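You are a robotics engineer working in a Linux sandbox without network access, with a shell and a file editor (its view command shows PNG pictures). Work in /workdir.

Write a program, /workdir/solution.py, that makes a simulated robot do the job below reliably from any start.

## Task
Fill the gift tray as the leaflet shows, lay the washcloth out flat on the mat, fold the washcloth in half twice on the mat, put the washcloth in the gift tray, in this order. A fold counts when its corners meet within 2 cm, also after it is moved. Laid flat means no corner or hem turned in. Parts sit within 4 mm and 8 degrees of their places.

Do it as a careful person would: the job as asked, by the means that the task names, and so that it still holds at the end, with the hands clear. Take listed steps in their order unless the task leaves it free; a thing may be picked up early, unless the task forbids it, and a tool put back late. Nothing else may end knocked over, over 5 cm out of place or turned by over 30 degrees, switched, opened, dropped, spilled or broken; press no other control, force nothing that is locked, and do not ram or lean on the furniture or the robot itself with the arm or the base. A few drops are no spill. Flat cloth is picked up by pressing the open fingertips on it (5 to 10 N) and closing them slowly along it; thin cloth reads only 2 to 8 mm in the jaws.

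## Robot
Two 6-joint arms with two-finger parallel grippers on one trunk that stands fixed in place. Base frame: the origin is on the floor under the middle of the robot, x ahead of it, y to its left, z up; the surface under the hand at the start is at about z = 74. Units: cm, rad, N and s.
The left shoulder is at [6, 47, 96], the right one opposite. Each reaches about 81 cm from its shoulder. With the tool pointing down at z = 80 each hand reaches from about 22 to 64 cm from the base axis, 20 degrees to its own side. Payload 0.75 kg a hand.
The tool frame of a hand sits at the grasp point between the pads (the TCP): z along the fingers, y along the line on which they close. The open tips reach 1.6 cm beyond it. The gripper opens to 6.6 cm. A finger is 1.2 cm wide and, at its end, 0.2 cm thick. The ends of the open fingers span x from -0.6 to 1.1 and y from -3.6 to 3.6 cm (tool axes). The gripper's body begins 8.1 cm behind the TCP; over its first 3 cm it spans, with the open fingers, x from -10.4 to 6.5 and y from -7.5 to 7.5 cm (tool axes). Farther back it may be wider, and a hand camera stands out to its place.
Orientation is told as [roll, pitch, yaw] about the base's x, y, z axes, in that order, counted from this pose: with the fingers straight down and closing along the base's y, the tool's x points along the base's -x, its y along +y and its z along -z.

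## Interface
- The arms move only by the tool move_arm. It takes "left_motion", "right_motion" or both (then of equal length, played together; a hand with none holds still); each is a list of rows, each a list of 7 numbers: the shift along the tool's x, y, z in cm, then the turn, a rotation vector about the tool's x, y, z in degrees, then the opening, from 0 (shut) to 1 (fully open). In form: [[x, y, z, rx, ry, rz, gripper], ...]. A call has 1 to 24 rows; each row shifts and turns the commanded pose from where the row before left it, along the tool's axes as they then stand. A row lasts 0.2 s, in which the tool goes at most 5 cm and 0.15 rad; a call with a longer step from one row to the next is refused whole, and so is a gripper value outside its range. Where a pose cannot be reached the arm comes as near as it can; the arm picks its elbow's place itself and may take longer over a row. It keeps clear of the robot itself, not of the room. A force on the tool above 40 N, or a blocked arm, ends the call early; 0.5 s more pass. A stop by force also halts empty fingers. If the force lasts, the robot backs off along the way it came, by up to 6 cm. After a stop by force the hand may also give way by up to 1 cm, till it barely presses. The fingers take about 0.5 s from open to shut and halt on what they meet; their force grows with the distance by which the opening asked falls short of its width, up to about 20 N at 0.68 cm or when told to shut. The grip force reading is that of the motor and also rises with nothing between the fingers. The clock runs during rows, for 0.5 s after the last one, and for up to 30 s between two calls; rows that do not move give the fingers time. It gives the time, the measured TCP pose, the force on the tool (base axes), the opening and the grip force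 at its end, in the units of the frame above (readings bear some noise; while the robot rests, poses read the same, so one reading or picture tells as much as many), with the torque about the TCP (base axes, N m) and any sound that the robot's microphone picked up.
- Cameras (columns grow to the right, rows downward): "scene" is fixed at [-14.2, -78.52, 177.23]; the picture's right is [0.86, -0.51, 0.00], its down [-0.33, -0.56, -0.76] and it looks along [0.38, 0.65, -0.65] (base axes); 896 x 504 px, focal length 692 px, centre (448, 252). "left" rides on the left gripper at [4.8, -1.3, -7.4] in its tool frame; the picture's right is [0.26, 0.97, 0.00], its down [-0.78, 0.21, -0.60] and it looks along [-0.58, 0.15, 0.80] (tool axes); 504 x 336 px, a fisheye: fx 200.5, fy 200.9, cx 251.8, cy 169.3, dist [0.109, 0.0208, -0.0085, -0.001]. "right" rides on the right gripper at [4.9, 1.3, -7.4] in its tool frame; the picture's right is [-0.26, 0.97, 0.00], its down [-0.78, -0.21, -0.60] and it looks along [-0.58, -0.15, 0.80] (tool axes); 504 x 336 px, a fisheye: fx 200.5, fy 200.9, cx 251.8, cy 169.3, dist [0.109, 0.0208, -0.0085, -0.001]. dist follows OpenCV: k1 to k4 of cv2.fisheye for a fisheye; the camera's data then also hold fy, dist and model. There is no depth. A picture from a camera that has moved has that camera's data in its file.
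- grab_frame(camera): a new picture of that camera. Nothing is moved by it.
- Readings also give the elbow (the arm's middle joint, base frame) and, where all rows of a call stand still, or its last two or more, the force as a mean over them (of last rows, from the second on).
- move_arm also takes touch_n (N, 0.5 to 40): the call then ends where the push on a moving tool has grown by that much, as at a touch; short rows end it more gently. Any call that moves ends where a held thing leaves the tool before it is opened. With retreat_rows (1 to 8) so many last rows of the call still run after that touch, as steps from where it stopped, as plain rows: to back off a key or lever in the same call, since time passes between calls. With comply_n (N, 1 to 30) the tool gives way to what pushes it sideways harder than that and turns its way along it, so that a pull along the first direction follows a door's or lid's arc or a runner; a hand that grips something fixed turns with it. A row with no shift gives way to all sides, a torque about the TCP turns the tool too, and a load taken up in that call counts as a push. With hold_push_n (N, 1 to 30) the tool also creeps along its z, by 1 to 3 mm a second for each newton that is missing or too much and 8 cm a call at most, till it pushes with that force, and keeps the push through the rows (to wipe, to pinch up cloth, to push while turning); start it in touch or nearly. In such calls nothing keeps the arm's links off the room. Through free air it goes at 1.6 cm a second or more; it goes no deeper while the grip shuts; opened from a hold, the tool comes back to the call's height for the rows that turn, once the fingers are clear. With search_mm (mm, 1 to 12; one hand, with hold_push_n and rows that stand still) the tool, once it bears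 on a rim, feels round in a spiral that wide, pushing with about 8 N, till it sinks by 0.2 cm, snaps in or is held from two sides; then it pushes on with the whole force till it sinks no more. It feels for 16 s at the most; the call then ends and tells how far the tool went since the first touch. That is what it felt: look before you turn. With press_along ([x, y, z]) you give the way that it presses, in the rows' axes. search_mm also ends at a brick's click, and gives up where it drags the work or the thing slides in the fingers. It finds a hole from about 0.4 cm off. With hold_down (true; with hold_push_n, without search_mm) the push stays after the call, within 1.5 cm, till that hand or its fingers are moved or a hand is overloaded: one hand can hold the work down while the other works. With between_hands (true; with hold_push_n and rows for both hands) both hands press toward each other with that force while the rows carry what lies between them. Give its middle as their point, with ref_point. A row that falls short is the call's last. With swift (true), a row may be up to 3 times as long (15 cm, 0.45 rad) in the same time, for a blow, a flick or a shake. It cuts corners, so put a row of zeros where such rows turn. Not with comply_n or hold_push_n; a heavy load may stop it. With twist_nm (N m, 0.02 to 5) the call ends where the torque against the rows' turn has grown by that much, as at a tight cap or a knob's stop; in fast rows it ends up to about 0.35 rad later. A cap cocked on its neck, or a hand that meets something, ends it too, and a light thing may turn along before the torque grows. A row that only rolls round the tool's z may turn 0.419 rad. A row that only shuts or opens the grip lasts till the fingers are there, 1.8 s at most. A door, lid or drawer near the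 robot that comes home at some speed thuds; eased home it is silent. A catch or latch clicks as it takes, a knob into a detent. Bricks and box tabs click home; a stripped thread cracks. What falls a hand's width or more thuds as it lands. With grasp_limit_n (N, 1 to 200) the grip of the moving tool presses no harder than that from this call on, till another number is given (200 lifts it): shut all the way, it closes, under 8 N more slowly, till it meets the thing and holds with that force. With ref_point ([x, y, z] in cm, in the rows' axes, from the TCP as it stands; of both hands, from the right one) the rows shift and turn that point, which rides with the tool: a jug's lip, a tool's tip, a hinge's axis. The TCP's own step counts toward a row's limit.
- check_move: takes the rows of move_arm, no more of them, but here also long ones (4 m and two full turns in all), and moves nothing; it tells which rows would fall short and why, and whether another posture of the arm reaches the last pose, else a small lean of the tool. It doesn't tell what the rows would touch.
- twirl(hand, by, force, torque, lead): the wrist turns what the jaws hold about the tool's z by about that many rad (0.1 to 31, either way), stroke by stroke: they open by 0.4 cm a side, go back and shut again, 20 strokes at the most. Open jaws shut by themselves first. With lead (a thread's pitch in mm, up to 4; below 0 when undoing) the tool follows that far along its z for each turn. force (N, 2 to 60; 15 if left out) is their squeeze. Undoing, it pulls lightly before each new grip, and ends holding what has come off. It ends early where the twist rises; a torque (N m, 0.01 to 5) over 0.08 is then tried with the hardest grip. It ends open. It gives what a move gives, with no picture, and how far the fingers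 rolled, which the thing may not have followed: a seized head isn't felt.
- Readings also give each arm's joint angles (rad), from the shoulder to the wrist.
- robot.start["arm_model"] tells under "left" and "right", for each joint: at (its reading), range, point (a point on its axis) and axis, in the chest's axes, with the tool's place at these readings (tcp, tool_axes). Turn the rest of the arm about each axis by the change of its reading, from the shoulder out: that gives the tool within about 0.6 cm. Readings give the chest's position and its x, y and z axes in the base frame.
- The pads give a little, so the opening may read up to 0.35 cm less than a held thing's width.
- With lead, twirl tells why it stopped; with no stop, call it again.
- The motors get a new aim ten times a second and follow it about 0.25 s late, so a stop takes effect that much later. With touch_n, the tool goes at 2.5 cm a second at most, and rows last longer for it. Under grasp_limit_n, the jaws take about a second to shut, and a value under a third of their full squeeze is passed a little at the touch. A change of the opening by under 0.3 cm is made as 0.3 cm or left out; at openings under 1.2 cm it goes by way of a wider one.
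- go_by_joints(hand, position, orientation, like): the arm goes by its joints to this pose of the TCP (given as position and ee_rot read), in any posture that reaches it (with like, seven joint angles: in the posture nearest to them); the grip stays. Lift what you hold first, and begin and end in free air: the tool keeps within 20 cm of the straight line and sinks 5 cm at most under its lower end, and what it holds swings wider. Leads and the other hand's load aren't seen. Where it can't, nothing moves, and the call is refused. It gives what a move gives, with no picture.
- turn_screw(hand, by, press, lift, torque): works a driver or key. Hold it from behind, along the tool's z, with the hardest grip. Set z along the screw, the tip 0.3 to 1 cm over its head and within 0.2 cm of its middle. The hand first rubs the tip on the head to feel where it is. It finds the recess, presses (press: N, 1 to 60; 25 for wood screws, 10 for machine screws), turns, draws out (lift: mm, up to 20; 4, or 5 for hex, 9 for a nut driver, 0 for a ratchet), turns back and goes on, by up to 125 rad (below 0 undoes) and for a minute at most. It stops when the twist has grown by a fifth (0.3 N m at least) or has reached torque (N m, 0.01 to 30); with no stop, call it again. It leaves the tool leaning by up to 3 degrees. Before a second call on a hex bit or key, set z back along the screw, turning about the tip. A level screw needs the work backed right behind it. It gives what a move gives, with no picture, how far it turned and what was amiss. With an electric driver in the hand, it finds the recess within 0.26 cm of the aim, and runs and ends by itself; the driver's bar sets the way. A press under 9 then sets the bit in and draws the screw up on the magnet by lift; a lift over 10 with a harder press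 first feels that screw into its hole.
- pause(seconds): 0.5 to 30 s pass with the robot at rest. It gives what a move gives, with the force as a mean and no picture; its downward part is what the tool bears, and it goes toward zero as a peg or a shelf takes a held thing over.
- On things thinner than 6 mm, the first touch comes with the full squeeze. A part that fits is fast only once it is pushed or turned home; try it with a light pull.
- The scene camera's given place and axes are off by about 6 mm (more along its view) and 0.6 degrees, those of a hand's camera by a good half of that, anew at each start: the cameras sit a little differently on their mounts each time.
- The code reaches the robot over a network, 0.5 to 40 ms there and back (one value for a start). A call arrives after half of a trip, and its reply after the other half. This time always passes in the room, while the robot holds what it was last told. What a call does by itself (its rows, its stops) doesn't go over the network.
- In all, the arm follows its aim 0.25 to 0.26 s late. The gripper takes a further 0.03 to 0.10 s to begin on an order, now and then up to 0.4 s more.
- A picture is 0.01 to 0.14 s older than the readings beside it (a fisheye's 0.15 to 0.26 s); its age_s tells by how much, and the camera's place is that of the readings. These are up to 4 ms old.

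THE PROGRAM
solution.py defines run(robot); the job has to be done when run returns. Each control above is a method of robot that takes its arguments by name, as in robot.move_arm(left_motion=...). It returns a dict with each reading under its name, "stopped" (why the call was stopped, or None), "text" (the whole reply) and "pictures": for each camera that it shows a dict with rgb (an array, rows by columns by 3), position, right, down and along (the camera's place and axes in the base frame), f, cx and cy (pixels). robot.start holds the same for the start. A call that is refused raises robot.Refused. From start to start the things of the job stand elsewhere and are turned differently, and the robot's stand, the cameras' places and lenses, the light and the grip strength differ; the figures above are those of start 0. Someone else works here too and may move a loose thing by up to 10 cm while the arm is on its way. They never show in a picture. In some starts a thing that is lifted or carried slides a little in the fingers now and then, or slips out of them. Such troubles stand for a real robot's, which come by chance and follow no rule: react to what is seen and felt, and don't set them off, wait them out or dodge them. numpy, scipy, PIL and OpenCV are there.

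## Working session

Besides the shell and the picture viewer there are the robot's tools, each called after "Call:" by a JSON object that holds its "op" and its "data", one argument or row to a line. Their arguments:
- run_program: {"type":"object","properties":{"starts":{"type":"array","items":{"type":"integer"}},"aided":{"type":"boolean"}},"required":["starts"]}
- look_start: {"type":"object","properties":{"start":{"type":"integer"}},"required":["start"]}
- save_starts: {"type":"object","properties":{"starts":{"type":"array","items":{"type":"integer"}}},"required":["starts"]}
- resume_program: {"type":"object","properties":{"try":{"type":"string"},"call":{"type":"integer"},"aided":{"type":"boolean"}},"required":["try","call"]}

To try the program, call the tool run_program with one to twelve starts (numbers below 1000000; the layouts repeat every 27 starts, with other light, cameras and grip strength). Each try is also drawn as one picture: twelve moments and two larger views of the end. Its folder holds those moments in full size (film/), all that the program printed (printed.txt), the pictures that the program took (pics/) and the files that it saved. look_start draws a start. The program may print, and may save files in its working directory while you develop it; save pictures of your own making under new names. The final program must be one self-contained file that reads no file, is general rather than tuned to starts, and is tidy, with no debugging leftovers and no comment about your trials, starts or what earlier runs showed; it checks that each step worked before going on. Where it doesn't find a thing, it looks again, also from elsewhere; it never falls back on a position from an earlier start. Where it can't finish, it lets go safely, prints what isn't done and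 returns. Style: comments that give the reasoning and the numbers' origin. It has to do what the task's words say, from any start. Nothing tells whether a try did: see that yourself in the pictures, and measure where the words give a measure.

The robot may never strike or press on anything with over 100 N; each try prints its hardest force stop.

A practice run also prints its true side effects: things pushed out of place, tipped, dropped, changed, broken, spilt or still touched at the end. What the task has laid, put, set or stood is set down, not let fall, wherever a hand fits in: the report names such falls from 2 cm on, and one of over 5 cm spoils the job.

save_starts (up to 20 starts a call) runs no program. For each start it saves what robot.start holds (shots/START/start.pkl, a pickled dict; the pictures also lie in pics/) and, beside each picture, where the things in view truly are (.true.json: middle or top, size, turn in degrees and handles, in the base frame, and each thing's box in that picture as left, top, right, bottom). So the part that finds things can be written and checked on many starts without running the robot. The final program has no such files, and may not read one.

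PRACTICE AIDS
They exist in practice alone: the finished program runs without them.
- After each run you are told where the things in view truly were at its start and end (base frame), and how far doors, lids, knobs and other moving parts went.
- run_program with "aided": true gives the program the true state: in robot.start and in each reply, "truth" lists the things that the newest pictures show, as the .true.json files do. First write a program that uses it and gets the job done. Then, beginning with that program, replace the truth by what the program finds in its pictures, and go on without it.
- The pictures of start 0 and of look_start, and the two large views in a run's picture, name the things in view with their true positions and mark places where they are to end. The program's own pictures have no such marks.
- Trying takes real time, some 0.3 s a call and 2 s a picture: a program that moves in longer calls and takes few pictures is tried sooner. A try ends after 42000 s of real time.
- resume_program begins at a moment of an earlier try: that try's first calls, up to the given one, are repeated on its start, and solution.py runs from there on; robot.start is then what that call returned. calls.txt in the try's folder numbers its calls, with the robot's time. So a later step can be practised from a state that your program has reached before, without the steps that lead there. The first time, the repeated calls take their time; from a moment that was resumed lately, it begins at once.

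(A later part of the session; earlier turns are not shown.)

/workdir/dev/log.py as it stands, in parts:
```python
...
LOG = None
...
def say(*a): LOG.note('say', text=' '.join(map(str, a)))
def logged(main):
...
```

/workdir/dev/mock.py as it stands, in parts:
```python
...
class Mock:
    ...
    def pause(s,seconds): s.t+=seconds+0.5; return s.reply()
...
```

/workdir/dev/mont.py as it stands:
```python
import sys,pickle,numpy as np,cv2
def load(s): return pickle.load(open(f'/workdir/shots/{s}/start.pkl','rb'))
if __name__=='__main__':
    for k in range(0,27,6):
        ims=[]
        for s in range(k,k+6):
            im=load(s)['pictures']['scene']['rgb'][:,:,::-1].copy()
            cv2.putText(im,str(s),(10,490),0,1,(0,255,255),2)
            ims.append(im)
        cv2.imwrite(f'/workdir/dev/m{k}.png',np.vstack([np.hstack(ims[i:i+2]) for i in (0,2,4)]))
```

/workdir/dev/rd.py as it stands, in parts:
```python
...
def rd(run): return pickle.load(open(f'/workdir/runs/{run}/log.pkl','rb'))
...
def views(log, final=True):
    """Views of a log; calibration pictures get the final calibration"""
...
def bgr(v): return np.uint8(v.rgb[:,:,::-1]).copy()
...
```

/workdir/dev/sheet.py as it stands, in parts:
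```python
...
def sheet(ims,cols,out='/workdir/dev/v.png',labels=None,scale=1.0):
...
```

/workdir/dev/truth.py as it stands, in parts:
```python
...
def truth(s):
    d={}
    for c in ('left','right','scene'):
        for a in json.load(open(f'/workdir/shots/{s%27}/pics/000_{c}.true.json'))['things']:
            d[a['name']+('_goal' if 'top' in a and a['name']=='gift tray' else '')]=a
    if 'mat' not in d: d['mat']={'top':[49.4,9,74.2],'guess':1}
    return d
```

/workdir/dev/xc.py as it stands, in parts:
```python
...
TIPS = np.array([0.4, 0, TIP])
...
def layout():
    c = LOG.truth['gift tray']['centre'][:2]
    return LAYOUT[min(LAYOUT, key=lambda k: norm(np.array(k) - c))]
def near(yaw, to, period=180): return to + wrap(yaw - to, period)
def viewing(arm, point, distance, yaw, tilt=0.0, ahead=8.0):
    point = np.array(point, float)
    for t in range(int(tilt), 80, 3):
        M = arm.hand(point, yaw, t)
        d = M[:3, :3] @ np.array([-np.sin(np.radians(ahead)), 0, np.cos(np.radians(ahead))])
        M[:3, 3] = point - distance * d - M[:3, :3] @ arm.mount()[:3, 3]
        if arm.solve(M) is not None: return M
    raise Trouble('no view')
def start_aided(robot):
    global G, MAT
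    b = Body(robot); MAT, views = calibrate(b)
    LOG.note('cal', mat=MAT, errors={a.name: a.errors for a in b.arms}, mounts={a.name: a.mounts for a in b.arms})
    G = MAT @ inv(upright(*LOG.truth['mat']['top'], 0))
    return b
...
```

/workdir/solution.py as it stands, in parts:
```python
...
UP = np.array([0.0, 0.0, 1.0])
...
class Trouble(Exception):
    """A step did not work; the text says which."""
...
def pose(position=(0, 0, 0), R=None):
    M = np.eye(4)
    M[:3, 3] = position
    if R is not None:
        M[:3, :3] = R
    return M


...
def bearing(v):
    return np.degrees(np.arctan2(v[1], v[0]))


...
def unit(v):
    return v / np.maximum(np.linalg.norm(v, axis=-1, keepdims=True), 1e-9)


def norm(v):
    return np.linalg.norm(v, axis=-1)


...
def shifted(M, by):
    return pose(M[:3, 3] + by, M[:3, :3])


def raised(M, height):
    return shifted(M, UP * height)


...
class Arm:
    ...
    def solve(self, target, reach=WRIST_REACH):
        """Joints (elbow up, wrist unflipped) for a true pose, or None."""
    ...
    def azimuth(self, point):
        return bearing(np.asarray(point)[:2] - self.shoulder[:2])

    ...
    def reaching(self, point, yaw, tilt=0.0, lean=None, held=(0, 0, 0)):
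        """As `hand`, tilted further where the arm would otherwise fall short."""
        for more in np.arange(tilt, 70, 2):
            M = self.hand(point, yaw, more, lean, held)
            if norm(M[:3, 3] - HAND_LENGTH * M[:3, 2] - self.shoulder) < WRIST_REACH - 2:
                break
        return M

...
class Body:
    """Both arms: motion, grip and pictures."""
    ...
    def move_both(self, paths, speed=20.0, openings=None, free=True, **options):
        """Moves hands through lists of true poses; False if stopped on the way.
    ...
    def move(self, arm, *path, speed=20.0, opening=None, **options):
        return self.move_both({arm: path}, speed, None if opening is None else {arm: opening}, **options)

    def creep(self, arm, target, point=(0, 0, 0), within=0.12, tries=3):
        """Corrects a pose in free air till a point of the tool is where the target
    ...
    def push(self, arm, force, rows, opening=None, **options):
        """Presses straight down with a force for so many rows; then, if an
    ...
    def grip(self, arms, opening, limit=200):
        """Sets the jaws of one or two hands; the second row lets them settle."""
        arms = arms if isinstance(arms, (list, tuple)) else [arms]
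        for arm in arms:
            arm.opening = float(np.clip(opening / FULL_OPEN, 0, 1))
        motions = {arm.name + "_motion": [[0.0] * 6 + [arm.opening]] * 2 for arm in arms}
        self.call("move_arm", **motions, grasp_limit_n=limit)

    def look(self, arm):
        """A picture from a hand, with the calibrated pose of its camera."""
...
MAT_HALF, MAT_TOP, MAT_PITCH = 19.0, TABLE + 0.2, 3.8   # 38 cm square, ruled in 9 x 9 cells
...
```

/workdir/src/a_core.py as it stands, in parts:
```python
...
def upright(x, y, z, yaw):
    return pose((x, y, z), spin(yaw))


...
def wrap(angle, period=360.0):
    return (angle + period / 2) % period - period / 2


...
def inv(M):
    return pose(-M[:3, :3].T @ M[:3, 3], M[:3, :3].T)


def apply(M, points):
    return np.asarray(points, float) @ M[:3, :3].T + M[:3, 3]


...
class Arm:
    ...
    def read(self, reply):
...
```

View /workdir/start0/pics/000_scene.png

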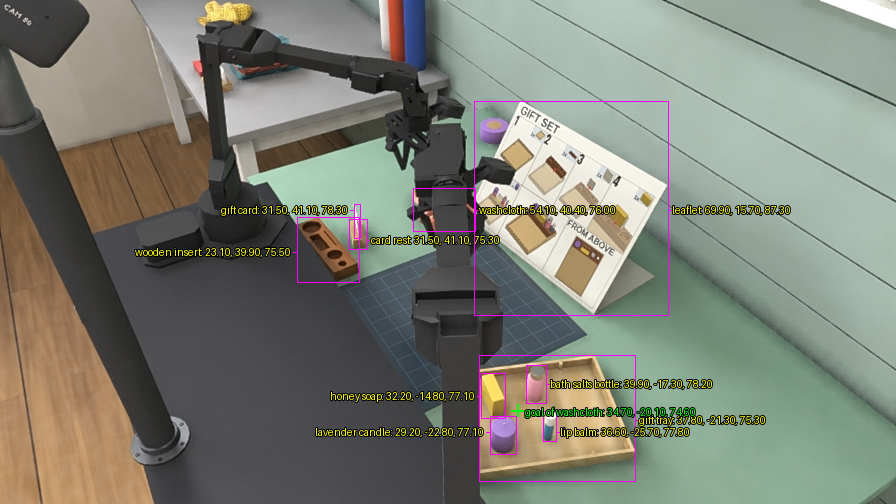

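```bash
cd /workdir && cat dev/e3.py dev/sheet.py dev/truth.py dev/lay.py && python3 -c "
exec(open('dev/rd.py').read())
log=rd('005_start0'); V=views(log); print(len(V),[ (v.n,v.arm.name) for v in V])
sheet([bgr(v) for v in V[12:]],4,labels=[str(i+12) for i in range(len(V)-12)],scale=0.9)
print(V[-1].truth)
"
```

```text
def viewing(arm, point, distance, yaw, tilt=0.0, ahead=8.0):
    for t in range(int(tilt), 80, 3):
        M = arm.hand(point, yaw, t)
        d = M[:3, :3] @ np.array([-np.sin(np.radians(ahead)), 0, np.cos(np.radians(ahead))])
        M[:3, 3] = point - distance * d - M[:3, :3] @ arm.mount()[:3, 3]
        if arm.solve(M) is not None: return M
    raise Trouble('no view')
def main(robot):
    b = Body(robot); L, R = b.arms
    mat, views = calibrate(b)
    say('mat', mat[:3, 3], yaw_of(mat), 'truth', LOG.truth.get('mat', {}).get('top'))
    for a in b.arms: say(a.name, np.round(a.errors / ERROR_SPREAD, 1))
    LOG.note('cal', mat=mat, errors={a.name: a.errors for a in b.arms}, mounts={a.name: a.mounts for a in b.arms})
    ins, rest, tray = TP('wooden insert'), TP('card rest'), TP('gift tray')
    def near(yaw, to, period=180): return to + wrap(yaw - to, period)
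    pi, pr = ins[:3, 3] + UP * 1.5, rest[:3, 3] + UP * 2
    yi = near(yaw_of(ins) + 90, L.azimuth(pi)); yr = near(yaw_of(rest) + 90, L.azimuth(pr))
    end = apply(tray, [0, 10.2, 0]); front = apply(tray, [0, -4, 2]); yt = near(yaw_of(tray), R.azimuth(tray[:3, 3]), 90); ye = near(yaw_of(tray) + 90, R.azimuth(end))
    items = [TP(n)[:3, 3] for n in ('lavender candle', 'honey soap', 'bath salts bottle', 'lip balm')]
    lv = [viewing(L, pi, 28, yi), viewing(L, pi, 18, yi, 0, 0), viewing(L, apply(ins, [5, 0, 1.5]), 17, yi, 0, 10), viewing(L, apply(ins, [-5, 0, 1.5]), 17, yi, 0, 10), viewing(L, pi, 20, yi, 25, 15),
          viewing(L, pr, 20, yr, 0, 15), viewing(L, pr, 20, yr + 70, 0, 15), viewing(L, pr, 22, yr, 30, 10)]
    rv = [viewing(R, tray[:3, 3], 36, yt), viewing(R, end, 22, ye), viewing(R, front, 26, yt, 20), viewing(R, front, 26, yt + 80, 0)] + [viewing(R, p, 18, R.azimuth(p), 0, 15) for p in items]
    for A, B in zip(lv, rv):
        b.move_both({L: [A], R: [B]})
        say('miss', (L.tool - A)[:3, 3], (R.tool - B)[:3, 3])
        b.look(L); b.look(R)
    M = R.reaching(end + UP * 14, ye)
    b.move(R, M)
    for d in ([0, 0, 0], [0, 0, -3], [0.15, 0, -3], [0.15, -0.2, -3], [0, 0, -4], [0, 0, -5], [-0.1, 0.1, -5]):
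        n = LOG.n; T = shifted(M, d); ok = b.creep(R, T); say('creep', d, ok, LOG.n - n, (R.tool - T)[:3, 3], np.degrees(rotvec(R.tool[:3, :3] @ T[:3, :3].T)))
    say(R.lag[1] * 1e3, R.lag[-1] * 1e3)
run = logged(main)
import sys,cv2,numpy as np,os
def sheet(ims,cols,out='/workdir/dev/v.png',labels=None,scale=1.0):
    ims=[cv2.imread(i) if isinstance(i,str) else np.ascontiguousarray(i) for i in ims]
    if scale!=1: ims=[cv2.resize(i,None,fx=scale,fy=scale,interpolation=cv2.INTER_CUBIC if scale>1 else cv2.INTER_AREA) for i in ims]
    h=max(i.shape[0] for i in ims); w=max(i.shape[1] for i in ims)
    rows=-(-len(ims)//cols); S=np.zeros((rows*h,cols*w,3),np.uint8)
    for k,i in enumerate(ims):
        y,x=k//cols*h,k%cols*w; S[y:y+i.shape[0],x:x+i.shape[1]]=i
        if labels: cv2.putText(S,str(labels[k]),(x+3,y+14),0,0.5,(0,255,255),1)
    cv2.imwrite(out,S)
if __name__=='__main__':
    cols=int(sys.argv[1]); sc=float(sys.argv[2]); f=sys.argv[3:]
    sheet(f,cols,labels=[os.path.basename(x)[:-4] for x in f],scale=sc)
import json
def truth(s):
    d={}
    for c in ('left','right','scene'):
        for a in json.load(open(f'/workdir/shots/{s%27}/pics/000_{c}.true.json'))['things']:
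            d[a['name']+('_goal' if 'top' in a and a['name']=='gift tray' else '')]=a
    if 'mat' not in d: d['mat']={'top':[49.4,9,74.2],'guess':1}
    return d
from geo import *; from mont import load; from truth import truth; from sheet import sheet
np.set_printoptions(precision=2,suppress=True,linewidth=200)
ims=[]
for s in range(27):
    t=truth(s); im=np.full((170,300,3),255,np.uint8)
    f=lambda P:np.int32(np.c_[(58-P[:,1])*2.3,(85-P[:,0])*2.3])
    def box(c,sz,yaw,col):
        P=np.array([[-1,-1,0],[1,-1,0],[1,1,0],[-1,1,0]])*[sz[0]/2,sz[1]/2,0]@Rz(yaw).T+c; cv2.polylines(im,[f(P)],True,col,1)
    box(t['mat']['top'],(38,38),0,(150,0,0))
    for n,col in (('gift tray',(0,150,200)),('wooden insert',(0,50,150)),('card rest',(200,0,200)),('leaflet',(0,0,0))):
        if n in t: box(t[n]['centre'],t[n]['size'],t[n]['yaw'],col)
    box(np.array(t['gift tray']['centre'])+Rz(t['gift tray']['yaw'])@[0,10.2,0],(19.8,5.8),t['gift tray']['yaw'],(0,200,0))
    cv2.circle(im,tuple(f(np.array([t['washcloth']['centre']]))[0].tolist()),20,(100,100,255),1)
    for y in (47,-47): cv2.circle(im,tuple(f(np.array([[6,y]]))[0].tolist()),int(59*2.3),(200,200,200),1)
    cv2.putText(im,str(s),(3,15),0,0.5,(0,0,0),1); ims.append(im)
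sheet(ims,5)
from collections import defaultdict
S=defaultdict(list)
for s in range(40):
    t=truth(s); p=load(s)['pictures']['scene']; C=inv(campose(p)); img=cv2.GaussianBlur(p['rgb'],(0,0),0.7).astype(float)
    def col(P):
        u=proj(p,ap(C,np.atleast_2d(P))).round().astype(int); u=u[(u>=0).all(1)&(u<[896,504]).all(1)]; return np.median(img[u[:,1],u[:,0]],0)
    g=np.random.default_rng(0).uniform(-1,1,(200,3))*[1,1,0]
    tab=col(np.r_[g*6+[55,58,74],g*6+[68,-55,74],g*6+[66,45,74]])
    S['table'].append(tab)
    for n,P in (('mat',g*14+t['mat']['top']),('cloth',g*4+t['washcloth']['centre']),('tray',g*8+t['gift tray']['centre']),('insert',(g*[9,2.8,0])@Rz(t['wooden insert']['yaw']).T+t['wooden insert']['centre']+[0,0,1.5]),('candle',t['lavender candle']['centre']),('soap',t['honey soap']['centre']),('plate',g*[8,20,0]+[3,0,83])):
        S[n].append(col(P)/tab)
for n,v in S.items():
    v=np.array(v); L=np.log(v+1e-3); ch=np.c_[L[:,0]-L[:,1],L[:,2]-L[:,1],L[:,1]]
    print(n,np.nanpercentile(ch,[15,50,85],axis=0).T.ravel())
28 [(5, 'left'), (6, 'right'), (9, 'left'), (10, 'right'), (13, 'left'), (14, 'right'), (17, 'left'), (18, 'right'), (21, 'left'), (22, 'right'), (25, 'left'), (26, 'right'), (29, 'left'), (30, 'right'), (33, 'left'), (34, 'right'), (37, 'left'), (38, 'right'), (41, 'left'), (42, 'right'), (45, 'left'), (46, 'right'), (49, 'left'), (50, 'right'), (53, 'left'), (54, 'right'), (57, 'left'), (58, 'right')]
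{'gift tray': {'name': 'gift tray', 'centre': [37.8, -21.3, 75.3], 'size': [21.2, 27.6, 2.4], 'yaw': -111.0, 'tilt': 0, 'foot_top_z': [74.0, 76.6]}, 'wooden insert': {'name': 'wooden insert', 'centre': [23.1, 39.9, 75.5], 'size': [19.8, 5.8, 3.0], 'yaw': -87.0, 'tilt': 0, 'foot_top_z': [74.0, 77.0]}, 'lavender candle': {'name': 'lavender candle', 'centre': [29.2, -22.8, 77.1], 'size': [4.2, 4.2, 5.0], 'yaw': -111.0, 'tilt': 0, 'foot_top_z': [74.6, 79.6]}, 'bath salts bottle': {'name': 'bath salts bottle', 'centre': [39.9, -17.3, 78.2], 'size': [3.2, 3.2, 7.2], 'yaw': -111.0, 'tilt': 0, 'foot_top_z': [74.6, 81.9]}, 'lip balm': {'name': 'lip balm', 'centre': [36.6, -25.7, 77.8], 'size': [1.7, 1.7, 6.4], 'yaw': -111.0, 'tilt': 0, 'foot_top_z': [74.6, 81.0]}, 'honey soap': {'name': 'honey soap', 'centre': [32.2, -14.8, 77.1], 'size': [6.0, 2.2, 4.8], 'yaw': -103.0, 'tilt': 0, 'foot_top_z': [74.6, 79.5]}, 'gift card': {'name': 'gift card', 'centre': [31.5, 41.1, 78.3], 'size': [6.0, 0.3, 7.0], 'yaw': -108.0, 'tilt': 0, 'foot_top_z': [74.8, 81.8]}, 'washcloth': {'name': 'washcloth', 'centre': [54.1, 40.4, 76.0], 'corners': [[49.6, 26.5, 74.5], [61.4, 36.1, 75.3], [60.5, 52.9, 75.4], [50.1, 48.1, 76.1]], 'top_z': 80.1, 'own_corners': [[51.6, 42.2, 74.3], [49.6, 26.5, 74.5], [63.5, 39.9, 74.3], [60.8, 49.1, 74.3]], 'lies_open': 0.35}, 'mat': {'name': 'mat', 'top': [39.4, 9.0, 74.2], 'size': [38.0, 38.0], 'yaw': -90.0}, 'gift tray_goal': {'name': 'gift tray', 'top': [34.7, -20.1, 74.6], 'size': [19.6, 19.4], 'yaw': -111.0}, 'card rest': {'name': 'card rest', 'centre': [31.5, 41.1, 75.3], 'size': [7.4, 3.2, 2.6], 'yaw': -108.0, 'tilt': 0, 'foot_top_z': [74.0, 76.6]}, 'leaflet': {'name': 'leaflet', 'centre': [69.9, 15.7, 87.3], 'size': [42.0, 19.3, 26.5], 'yaw': -83.0, 'tilt': 0, 'foot_top_z':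 [74.0, 100.5]}}
```

View /workdir/dev/v.png

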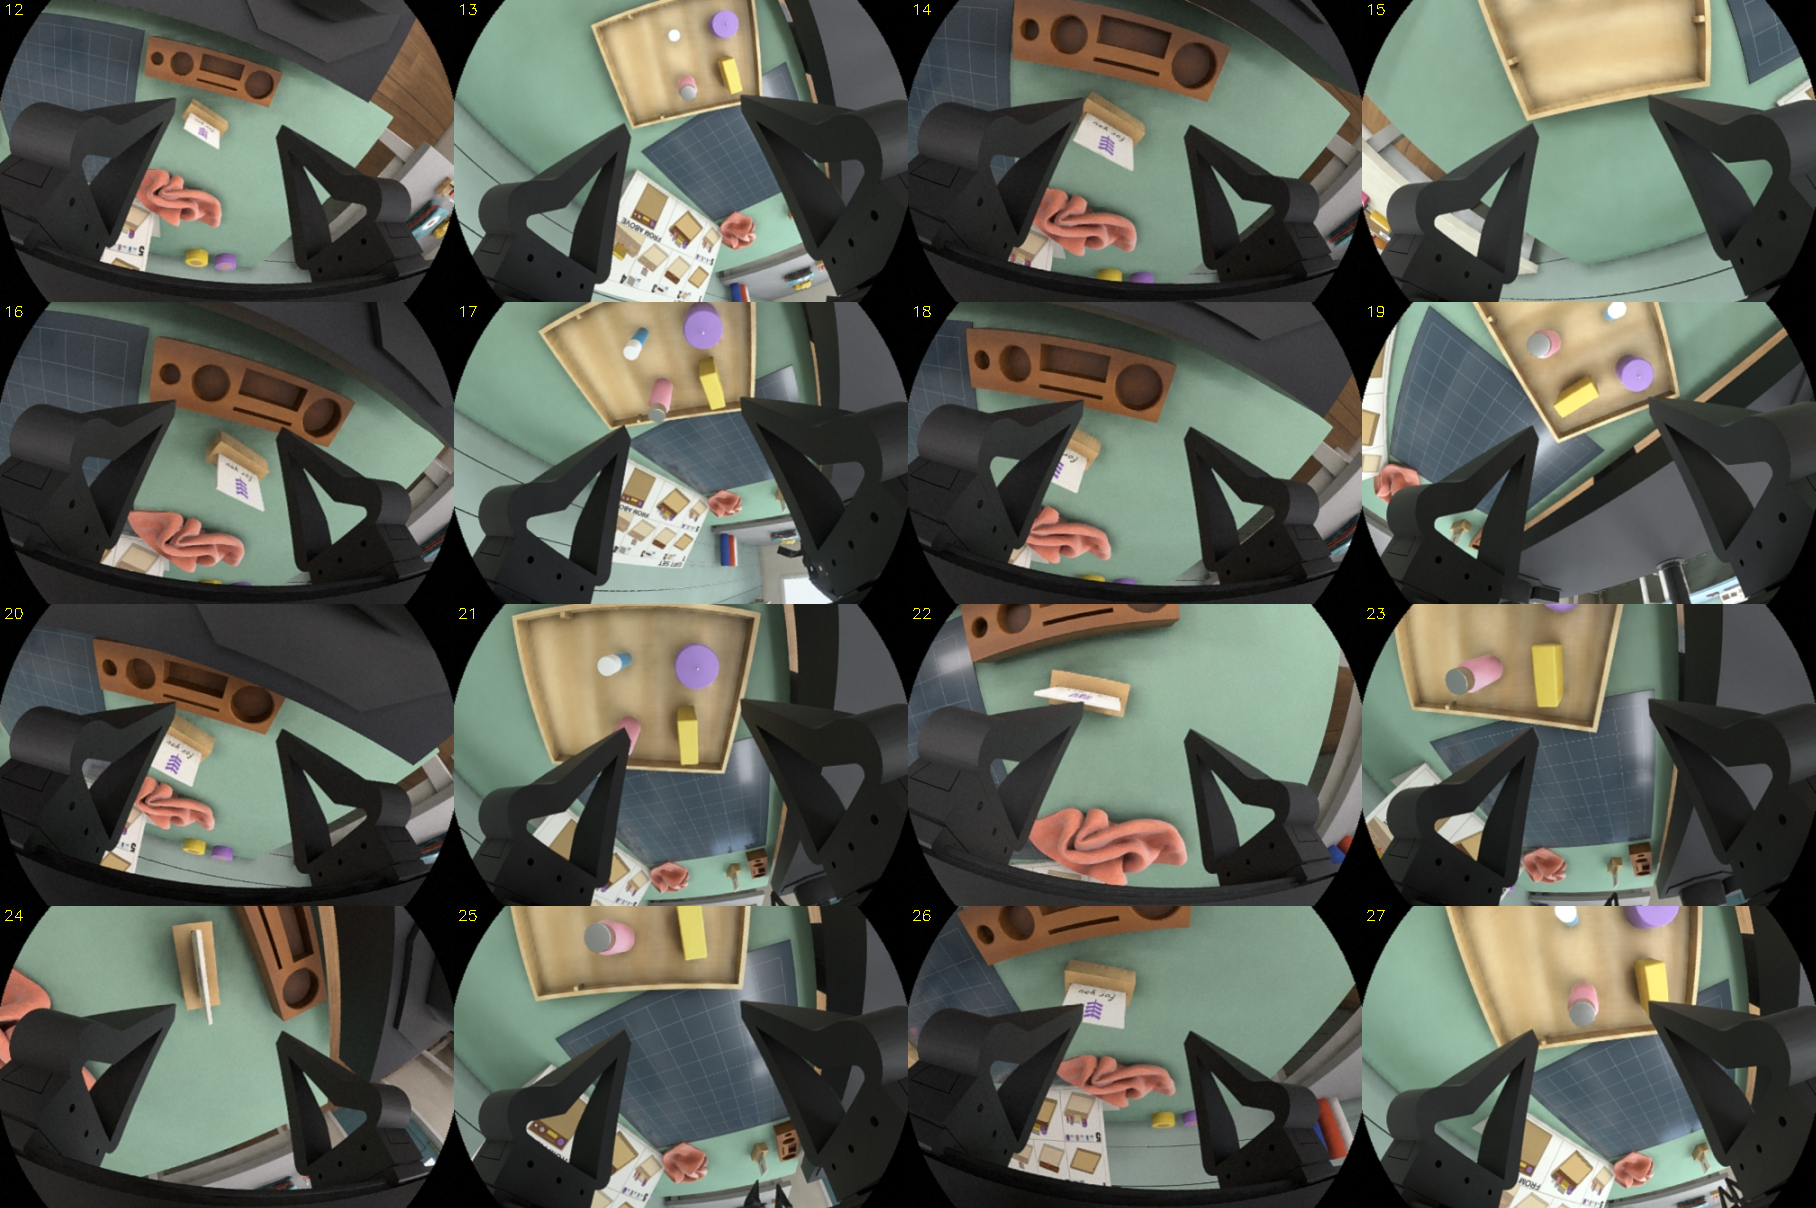

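```bash
cd /workdir/dev && sed -n '1,/^sheet(ims,5)/p' lay.py > lay2.py && python3 lay2.py && python3 -c "
exec(open('rd.py').read())
from truth import truth
import collections
P=collections.defaultdict(list)
for s in range(27):
    t=truth(s); T=upright(*t['gift tray']['centre'],t['gift tray']['yaw'])
    for n in ('lavender candle','honey soap','bath salts bottle','lip balm'):
        if n in t: P[n].append(np.r_[apply(inv(T),t[n]['centre']),wrap(t[n]['yaw']-t['gift tray']['yaw'])])
    P['rest'].append([t['card rest']['yaw']] if 'card rest' in t else [-90]); P['ins'].append([t['wooden insert']['yaw']])
for n,p in P.items(): print(n,np.min(p,0),np.max(p,0))
print([(s,tuple(truth(s)['mat']['top'][:2])) for s in range(27)])
"
```

```text
lavender candle [ 4.38 -7.57  1.7   0.  ] [ 4.64 -7.39  1.9   0.  ]
honey soap [-4.11 -7.61  1.6   8.  ] [-3.86 -7.42  1.8   8.  ]
bath salts bottle [-4.58  0.4   2.8   0.  ] [-4.41  0.56  3.    0.  ]
lip balm [4.44 0.4  2.4  0.  ] [4.59 0.61 2.6  0.  ]
rest [-125.] [-55.]
ins [-98.] [118.]
[(0, (39.4, 9.0)), (1, (44.4, -6.0)), (2, (39.4, -1.0)), (3, (39.4, -1.0)), (4, (49.4, 9)), (5, (39.4, -1.0)), (6, (39.4, -1.0)), (7, (39.4, -21.0)), (8, (39.4, -11.0)), (9, (39.4, -11.0)), (10, (39.4, -6.0)), (11, (39.4, -11.0)), (12, (49.4, -11.0)), (13, (44.4, 4.0)), (14, (39.4, -1.0)), (15, (39.4, -1.0)), (16, (44.4, -6.0)), (17, (39.4, -1.0)), (18, (39.4, -1.0)), (19, (39.4, -21.0)), (20, (39.4, -1.0)), (21, (44.4, -6.0)), (22, (39.4, -11.0)), (23, (39.4, 9.0)), (24, (49.4, 9.0)), (25, (39.4, -11.0)), (26, (44.4, -6.0))]
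```

View /workdir/dev/v.png

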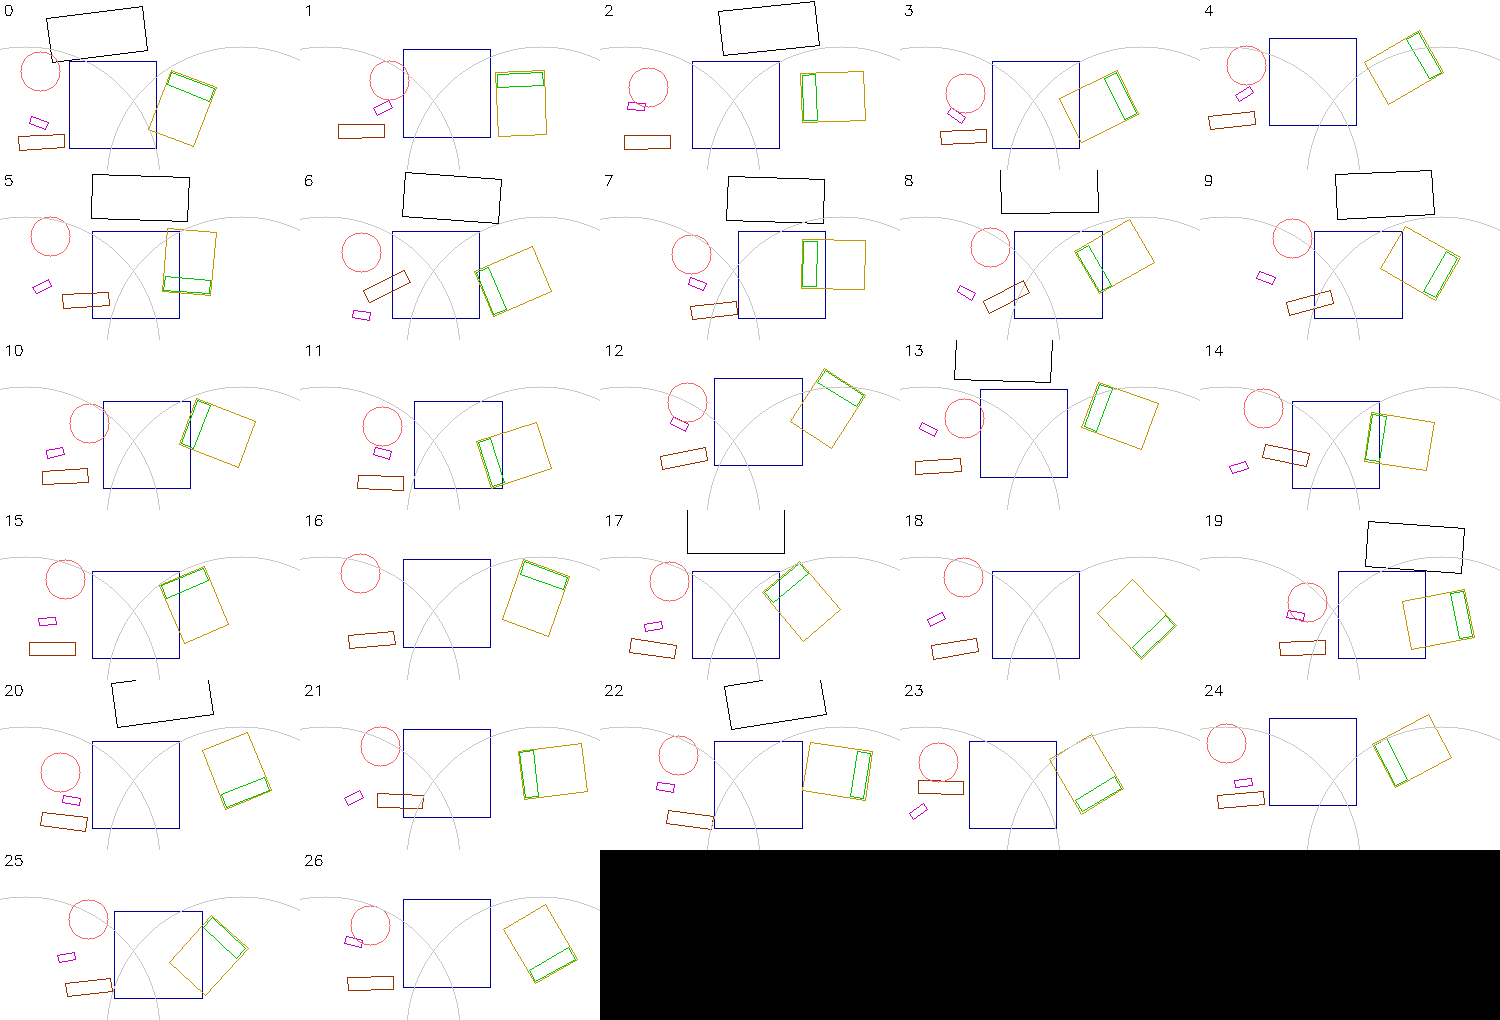

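```bash
cd /workdir
cat > dev/e5.py <<'E'
def pinch(b, arm, point, yaw, opening, force=6, z=0.6, hover=7):
    point = np.array([point[0], point[1], MAT_TOP + z])
    M = arm.reaching(point, yaw, 0, None, TIPS)
    if arm.solve(raised(M, hover)) is None or arm.solve(M) is None: raise Trouble(f'pinch {arm.name} {point} {yaw}')
    b.move(arm, raised(M, hover), opening=opening); b.look(arm)
    b.move(arm, raised(M, 0.8), speed=12); b.creep(arm, raised(M, 0.8), TIPS, 0.3, 1)
    b.push(arm, force, 7); p = apply(arm.tool, TIPS); f = arm.force.copy()
    b.push(arm, force, 1, 0, grasp_limit_n=200)
    say('pinch', arm.name, 'off', p - point, 'F', f[2], 'w', arm.width, 'tilt', np.degrees(np.arccos(-M[2, 2])).round())
    return M
def overview(b, centre, tag):
    L, R = b.arms
    b.move_both({a: [viewing(a, centre + [0, a.side * 6, 0], 38, a.azimuth(centre), 22)] for a in b.arms}, openings={L: 6.6, R: 6.6})
    b.look(L); b.look(R)
    return scene(b, tag)
def park(b, a): b.move(a, a.reaching((28, a.side * 36, 104), -a.side * 60, 20))
def flat2(v): return unit(v * [1, 1, 0])
def outward(C, k): return flat2(flat2(C[k] - C[(k + 1) % 4]) + flat2(C[k] - C[k - 1]))
def hang_lay(b, a, M, k, yaw, turn, zone, tag):
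    o = b.right if a is b.left else b.left
    A, B = zone + [14.5, a.side * 15.5, 0], zone + [-14.5, -a.side * 15, 0]; d = unit(B - A)
    top = np.array([A[0] - 6, A[1] - a.side * 1, 115.5])
    b.move(a, raised(M, 3), speed=8); b.look(a)
    p = apply(M, TIPS)
    b.move(a, a.reaching(p + (top - p) * [0.3, 0.3, 0.6], yaw, 0, None, TIPS), a.reaching(top, yaw, 0, None, TIPS), speed=15)
    b.move(o, viewing(o, top - UP * 23, 36, o.azimuth(top), 60, 8))
    b.pause(0.8); b.look(a); b.look(o); C = np.roll(scene(b, tag + 'hang', False), -k, axis=0); grip = apply(a.tool, TIPS)
    def side(C): return bearing((C[1] + C[3]) / 2 - C[2])
    say(tag, 'hang', (C - grip).round(0).tolist(), 'w', a.width, 'open rel yaw', wrap(side(C) - yaw).round())
    az = a.azimuth(zone)
    want = yaw + wrap(bearing(-d) + turn - side(C)); yaw = az + np.clip(wrap(want - az), -145, 145)
    b.move(a, a.reaching(top, yaw, 0, None, TIPS)); b.pause(0.8); b.look(a); b.look(o)
    C = np.roll(scene(b, tag + 'turned', False), -k, axis=0); say(tag, 'open rel back', wrap(side(C) - bearing(-d)).round(), 'wanted', turn)
    park(b, o)
    def at(s, h): return a.reaching(A + d * s + UP * h, yaw, 0, None, TIPS)
    b.move(a, at(0, 39), at(6, 33), at(22, 17), speed=14); scene(b, tag + 'half', False)
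    b.move(a, at(38, 4), at(42, 1.2), speed=14); scene(b, tag + 'laid', False); b.look(a)
    b.grip(a, 3); b.move(a, at(43.5, 3), at(43.5, 12), speed=12)
    return overview(b, zone, tag)
def tip(b, a, C, k, c=0.5, w=4):
    out = outward(C, k); yaw = near(bearing(out) + 90, a.azimuth(C[k]))
    return pinch(b, a, C[k] - out * c, yaw, w), yaw
def main(robot):
    b = start_aided(robot); L, R = b.arms; lay = layout()
    var = {1: 0, 2: 1, 13: 2, 16: 3, 18: 4, 20: 5, 22: 6, 26: 7, 4: 8, 24: 9}[lay]; say('variant', var)
    mx, my = MAT[:2, 3]; cx = min(mx, max(mx - 3, 39.4))
    zone = np.array([39, np.clip(my, -3, 7) + 1, MAT_TOP])
    centre = apply(G, LOG.truth['washcloth']['centre'])
    b.move_both({L: [viewing(L, centre, 30, L.azimuth(centre))], R: [R.reaching((28, -36, 104), 60, 20)]}); b.look(L)
    C = scene(b, 'heap', False); k = 1
    out = flat2(C[k] - centre); yaw = near(bearing(out) + 90, L.azimuth(C[k]))
    M = pinch(b, L, C[k] - out * 1.0, yaw, 4.5)
    if L.width < 0.15: M = pinch(b, L, C[k] - out * 3.0, yaw, 5.5)
    C = hang_lay(b, L, M, k, yaw, 0, zone, 'A')
    turns = [(0, 180, 0), (0, 90, 0), (180, 0, 0), (0, 0, 0)][var % 4]
    for i, turn in enumerate(turns):
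        if i == 2 and LOG.truth['washcloth']['lies_open'] > 0.7: break
        k = int(np.argmax(C @ [1, 1, 0])); park(b, R)
        M, yaw = tip(b, L, C, k)
        if L.width < 0.15: b.move(L, raised(M, 8)); C = scene(b, 'again'); M, yaw = tip(b, L, C, k, 1.5)
        C = hang_lay(b, L, M, k, yaw, turn, zone, 'BCD'[i])
    if LOG.truth['washcloth']['lies_open'] < 0.6: return
    # ---- two-hand lay from the near edge
    i = min(range(4), key=lambda i: C[i][0] + C[i - 1][0]); kl, kr = sorted((i, (i - 1) % 4), key=lambda j: -C[j][1])
    yaws = {}
    for a, k in ((L, kl), (R, kr)):
        C = scene(b, 'before', False); M, yaws[a] = tip(b, a, C, k); b.move(a, raised(M, 1.5), speed=8); b.look(a)
    yaws = {a: near(-a.side * 45 if wrap(yaws[a] + a.side * 45, 180) ** 2 < 45 ** 2 else a.side * 45, yaws[a]) for a in b.arms}
    say('yaws', list(yaws.values())); d = 26.5
    def sheet(x, y, h, dd=d): return {a: a.reaching((x, y + a.side * dd / 2, MAT_TOP + h), yaws[a], 0, None, TIPS) for a in b.arms}
    def go(pts, speed): S = [sheet(*p) for p in pts]; return b.move_both({a: [s[a] for s in S] for a in b.arms}, speed)
    go([(32, zone[1], 16, d - 1), (cx + 4, my, 31), (cx + 13, my, 31)], 15); b.pause(0.8); scene(b, 'sheet', False); say('w', L.width, R.width, L.force, R.force)
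    go([(cx + 16, my, 28), (cx + 12, my, 24), (cx - 9, my, 3.5), (cx - 12, my, 1.0)], 12); scene(b, 'laid'); b.look(L); b.look(R)
    b.grip([L, R], 3); go([(cx - 13, my, 3, d + 2), (cx - 13, my, 12, d + 6)], 10)
    mid = np.array([cx, my, MAT_TOP]); C = overview(b, mid, 'flat')
    if LOG.truth['washcloth']['lies_open'] < 0.85: return
    # ---- fold 1
    c, w = [(0.5, 4), (0.7, 3), (1.0, 3.5)][var % 3]
    mid = C.mean(0); idx = {(int(np.sign(p[0] - mid[0])), int(np.sign(p[1] - mid[1]))): i for i, p in enumerate(C)}
    paths = {}; got = {}
    for a in b.arms:
        C = scene(b, 'before'); M, yaws[a] = tip(b, a, C, idx[1, a.side], c, w); b.move(a, raised(M, 1.0), speed=8); b.look(a); got[a] = apply(M, TIPS)
    C = scene(b, 'picked')
    for a in b.arms:
        k = idx[-1, a.side]; p0, p1 = got[a], C[k] - outward(C, k) * (c + w / 2); p0[2] = p1[2] = MAT_TOP
        say('corner in tool', apply(inv(a.tool @ pose(TIPS)), C[idx[1, a.side]]))
        paths[a] = [a.reaching(p0 + s * (p1 - p0) + UP * h, yaws[a] - a.side * 90 * min(1, s * 1.2), 0, None, TIPS) for s, h in ((0.15, 6), (0.35, 10.5), (0.55, 12), (0.8, 8), (1, 3), (1, 1.3))]
    b.move_both(paths, 12); scene(b, 'over'); b.look(L); b.look(R); say('w', L.width, R.width)
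    b.grip([L, R], 3); scene(b, 'opened'); b.move_both({a: [shifted(a.tool, [-1, a.side, 2.5]), shifted(a.tool, [-1, a.side, 10])] for a in b.arms}, 10)
    C = overview(b, mid - [7, 0, 0], 'fold1'); say('gaps', [(C[idx[1, s]] - C[idx[-1, s]]).round(1) for s in (1, -1)])
    # ---- fold 2
    a = L if my > -5 else R
    c, w, along = [(1.5, 4, 7), (1.5, 4, 4.5), (2.2, 5.5, 6), (0.7, 4, 6)][var // 2 % 4]
    e0 = (C[idx[1, a.side]] + C[idx[-1, a.side]]) / 2; e1 = (C[idx[1, -a.side]] + C[idx[-1, -a.side]]) / 2
    u = flat2(e1 - e0); v = np.cross(u, UP) * -a.side
    p0, p1 = e0 + u * c + v * along, e1 - u * (c + w / 2) + v * along; p0[2] = p1[2] = MAT_TOP
    yaw = near(bearing(u) + 90, 0)
    o = R if a is L else L; park(b, o)
    M = pinch(b, a, p0, yaw, w, 7, 1.0); b.move(a, raised(M, 2), speed=8); b.look(a); scene(b, 'picked2')
    b.move(a, *[a.reaching(p0 + s * (p1 - p0) + UP * h, yaw, 0, None, TIPS) for s, h in ((0.15, 6), (0.35, 10.5), (0.55, 12))], speed=12); scene(b, 'mid2'); b.look(a)
    b.move(a, *[a.reaching(p0 + s * (p1 - p0) + UP * h, yaw, 0, None, TIPS) for s, h in ((0.8, 8.5), (1, 4), (1, 2.2))], speed=12); scene(b, 'over2'); b.look(a)
    b.grip(a, 3.5); b.move(a, shifted(a.tool, u + UP * 2.5), shifted(a.tool, u + UP * 10), speed=10)
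    mid = e1 - u * 7 + v * 7.5; C = overview(b, mid, 'fold2'); say('spread', max(norm(p - q) for p in C for q in C))
    # ---- carry
    park(b, L)
    if var % 3 == 0: out = unit(u - v); p = C.mean(0) - out * 2.0
    elif var % 3 == 1: out = -v; p = C.mean(0) - u * 4 + v * 1.8
    else: out = -u; p = (e0 + e1) / 2 + u * 2.0 + v * 7.5
    yaw = near(bearing(out) + 90, R.azimuth(p))
    M = pinch(b, R, p, yaw, 6, 8, 1.6); b.move(R, raised(M, 2), speed=8); b.look(R); p[2] = MAT_TOP
    def at(s, h): return R.reaching(p + out * s + UP * h, yaw, 0, None, TIPS)
    b.move(R, at(-8, 10), at(-12, 24), speed=12); scene(b, 'lifted'); b.look(R)
    b.move(R, at(-16, 19), at(-3, 5), at(-2, 1.5), speed=10); b.grip(R, 5); b.move(R, at(-1, 12), speed=10)
    C = overview(b, mid, 'carried'); say('spread', max(norm(p - q) for p in C for q in C))
run = logged(main)
E
cat src/*.py dev/log.py dev/xc.py dev/e5.py > solution.py
cat > dev/t_mock5.py <<'E'
import sys,os; sys.path.insert(0,'/workdir/dev'); sys.path.insert(0,'/workdir'); os.chdir('/tmp')
import solution as S, numpy as np
from mock import Mock
for n in (1,2,13,16,18,20,22,26,4,24):
    m=Mock(S,n); mat=[a for a in m.tr if a['name']=='mat'][0]['top']; w=[a for a in m.tr if a['name']=='washcloth'][0]
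    S.calibrate=lambda b:(S.upright(*mat,0),[]); S.Body.look=lambda s,a:None
    sc=S.__dict__.setdefault('_scene',S.scene)
    def scene(b,tag,show=True):
        sq=lambda c:[[c[0]+i*15,c[1]+j*15,74.3] for i,j in((-1,-1),(1,-1),(1,1),(-1,1))]
        if tag in('A','B','C','D'): w['own_corners']=sq((39,np.clip(mat[1],-3,7)+1)); w['lies_open']=0.9
        if tag=='flat': w['own_corners']=sq((min(mat[0],max(mat[0]-3,39.4)),mat[1]))
        if tag=='fold1': c=w['own_corners']; w['own_corners']=[c[0],c[0],c[3],c[3]]
        if tag=='fold2': c=w['own_corners']; w['own_corners']=[c[0 if mat[1]>-5 else 3]]*4
        return sc(b,tag,show)
    S.scene=scene; print('==',n); S.run(m)
    for e in S.LOG.log:
        if e[0]=='note' and 'Traceback' in e[1].get('text',''): print(e[1]['text'][-420:])
E
python3 dev/t_mock5.py 2>&1 | cut -c1-200 | head -80
```

```text
== 1
sim 243.3 real 1 cpu 2
== 2
sim 241.20000000000005 real 1 cpu 3
== 13
sim 244.00000000000009 real 1 cpu 5
== 16
sim 237.40000000000006 real 1 cpu 6
== 18
sim 245.70000000000005 real 2 cpu 8
== 20
sim 239.4000000000001 real 1 cpu 9
== 22
sim 246.40000000000003 real 1 cpu 11
== 26
sim 238.30000000000004 real 1 cpu 12
== 4
sim 249.00000000000006 real 1 cpu 13
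== 24
sim 248.0 real 1 cpu 15
```

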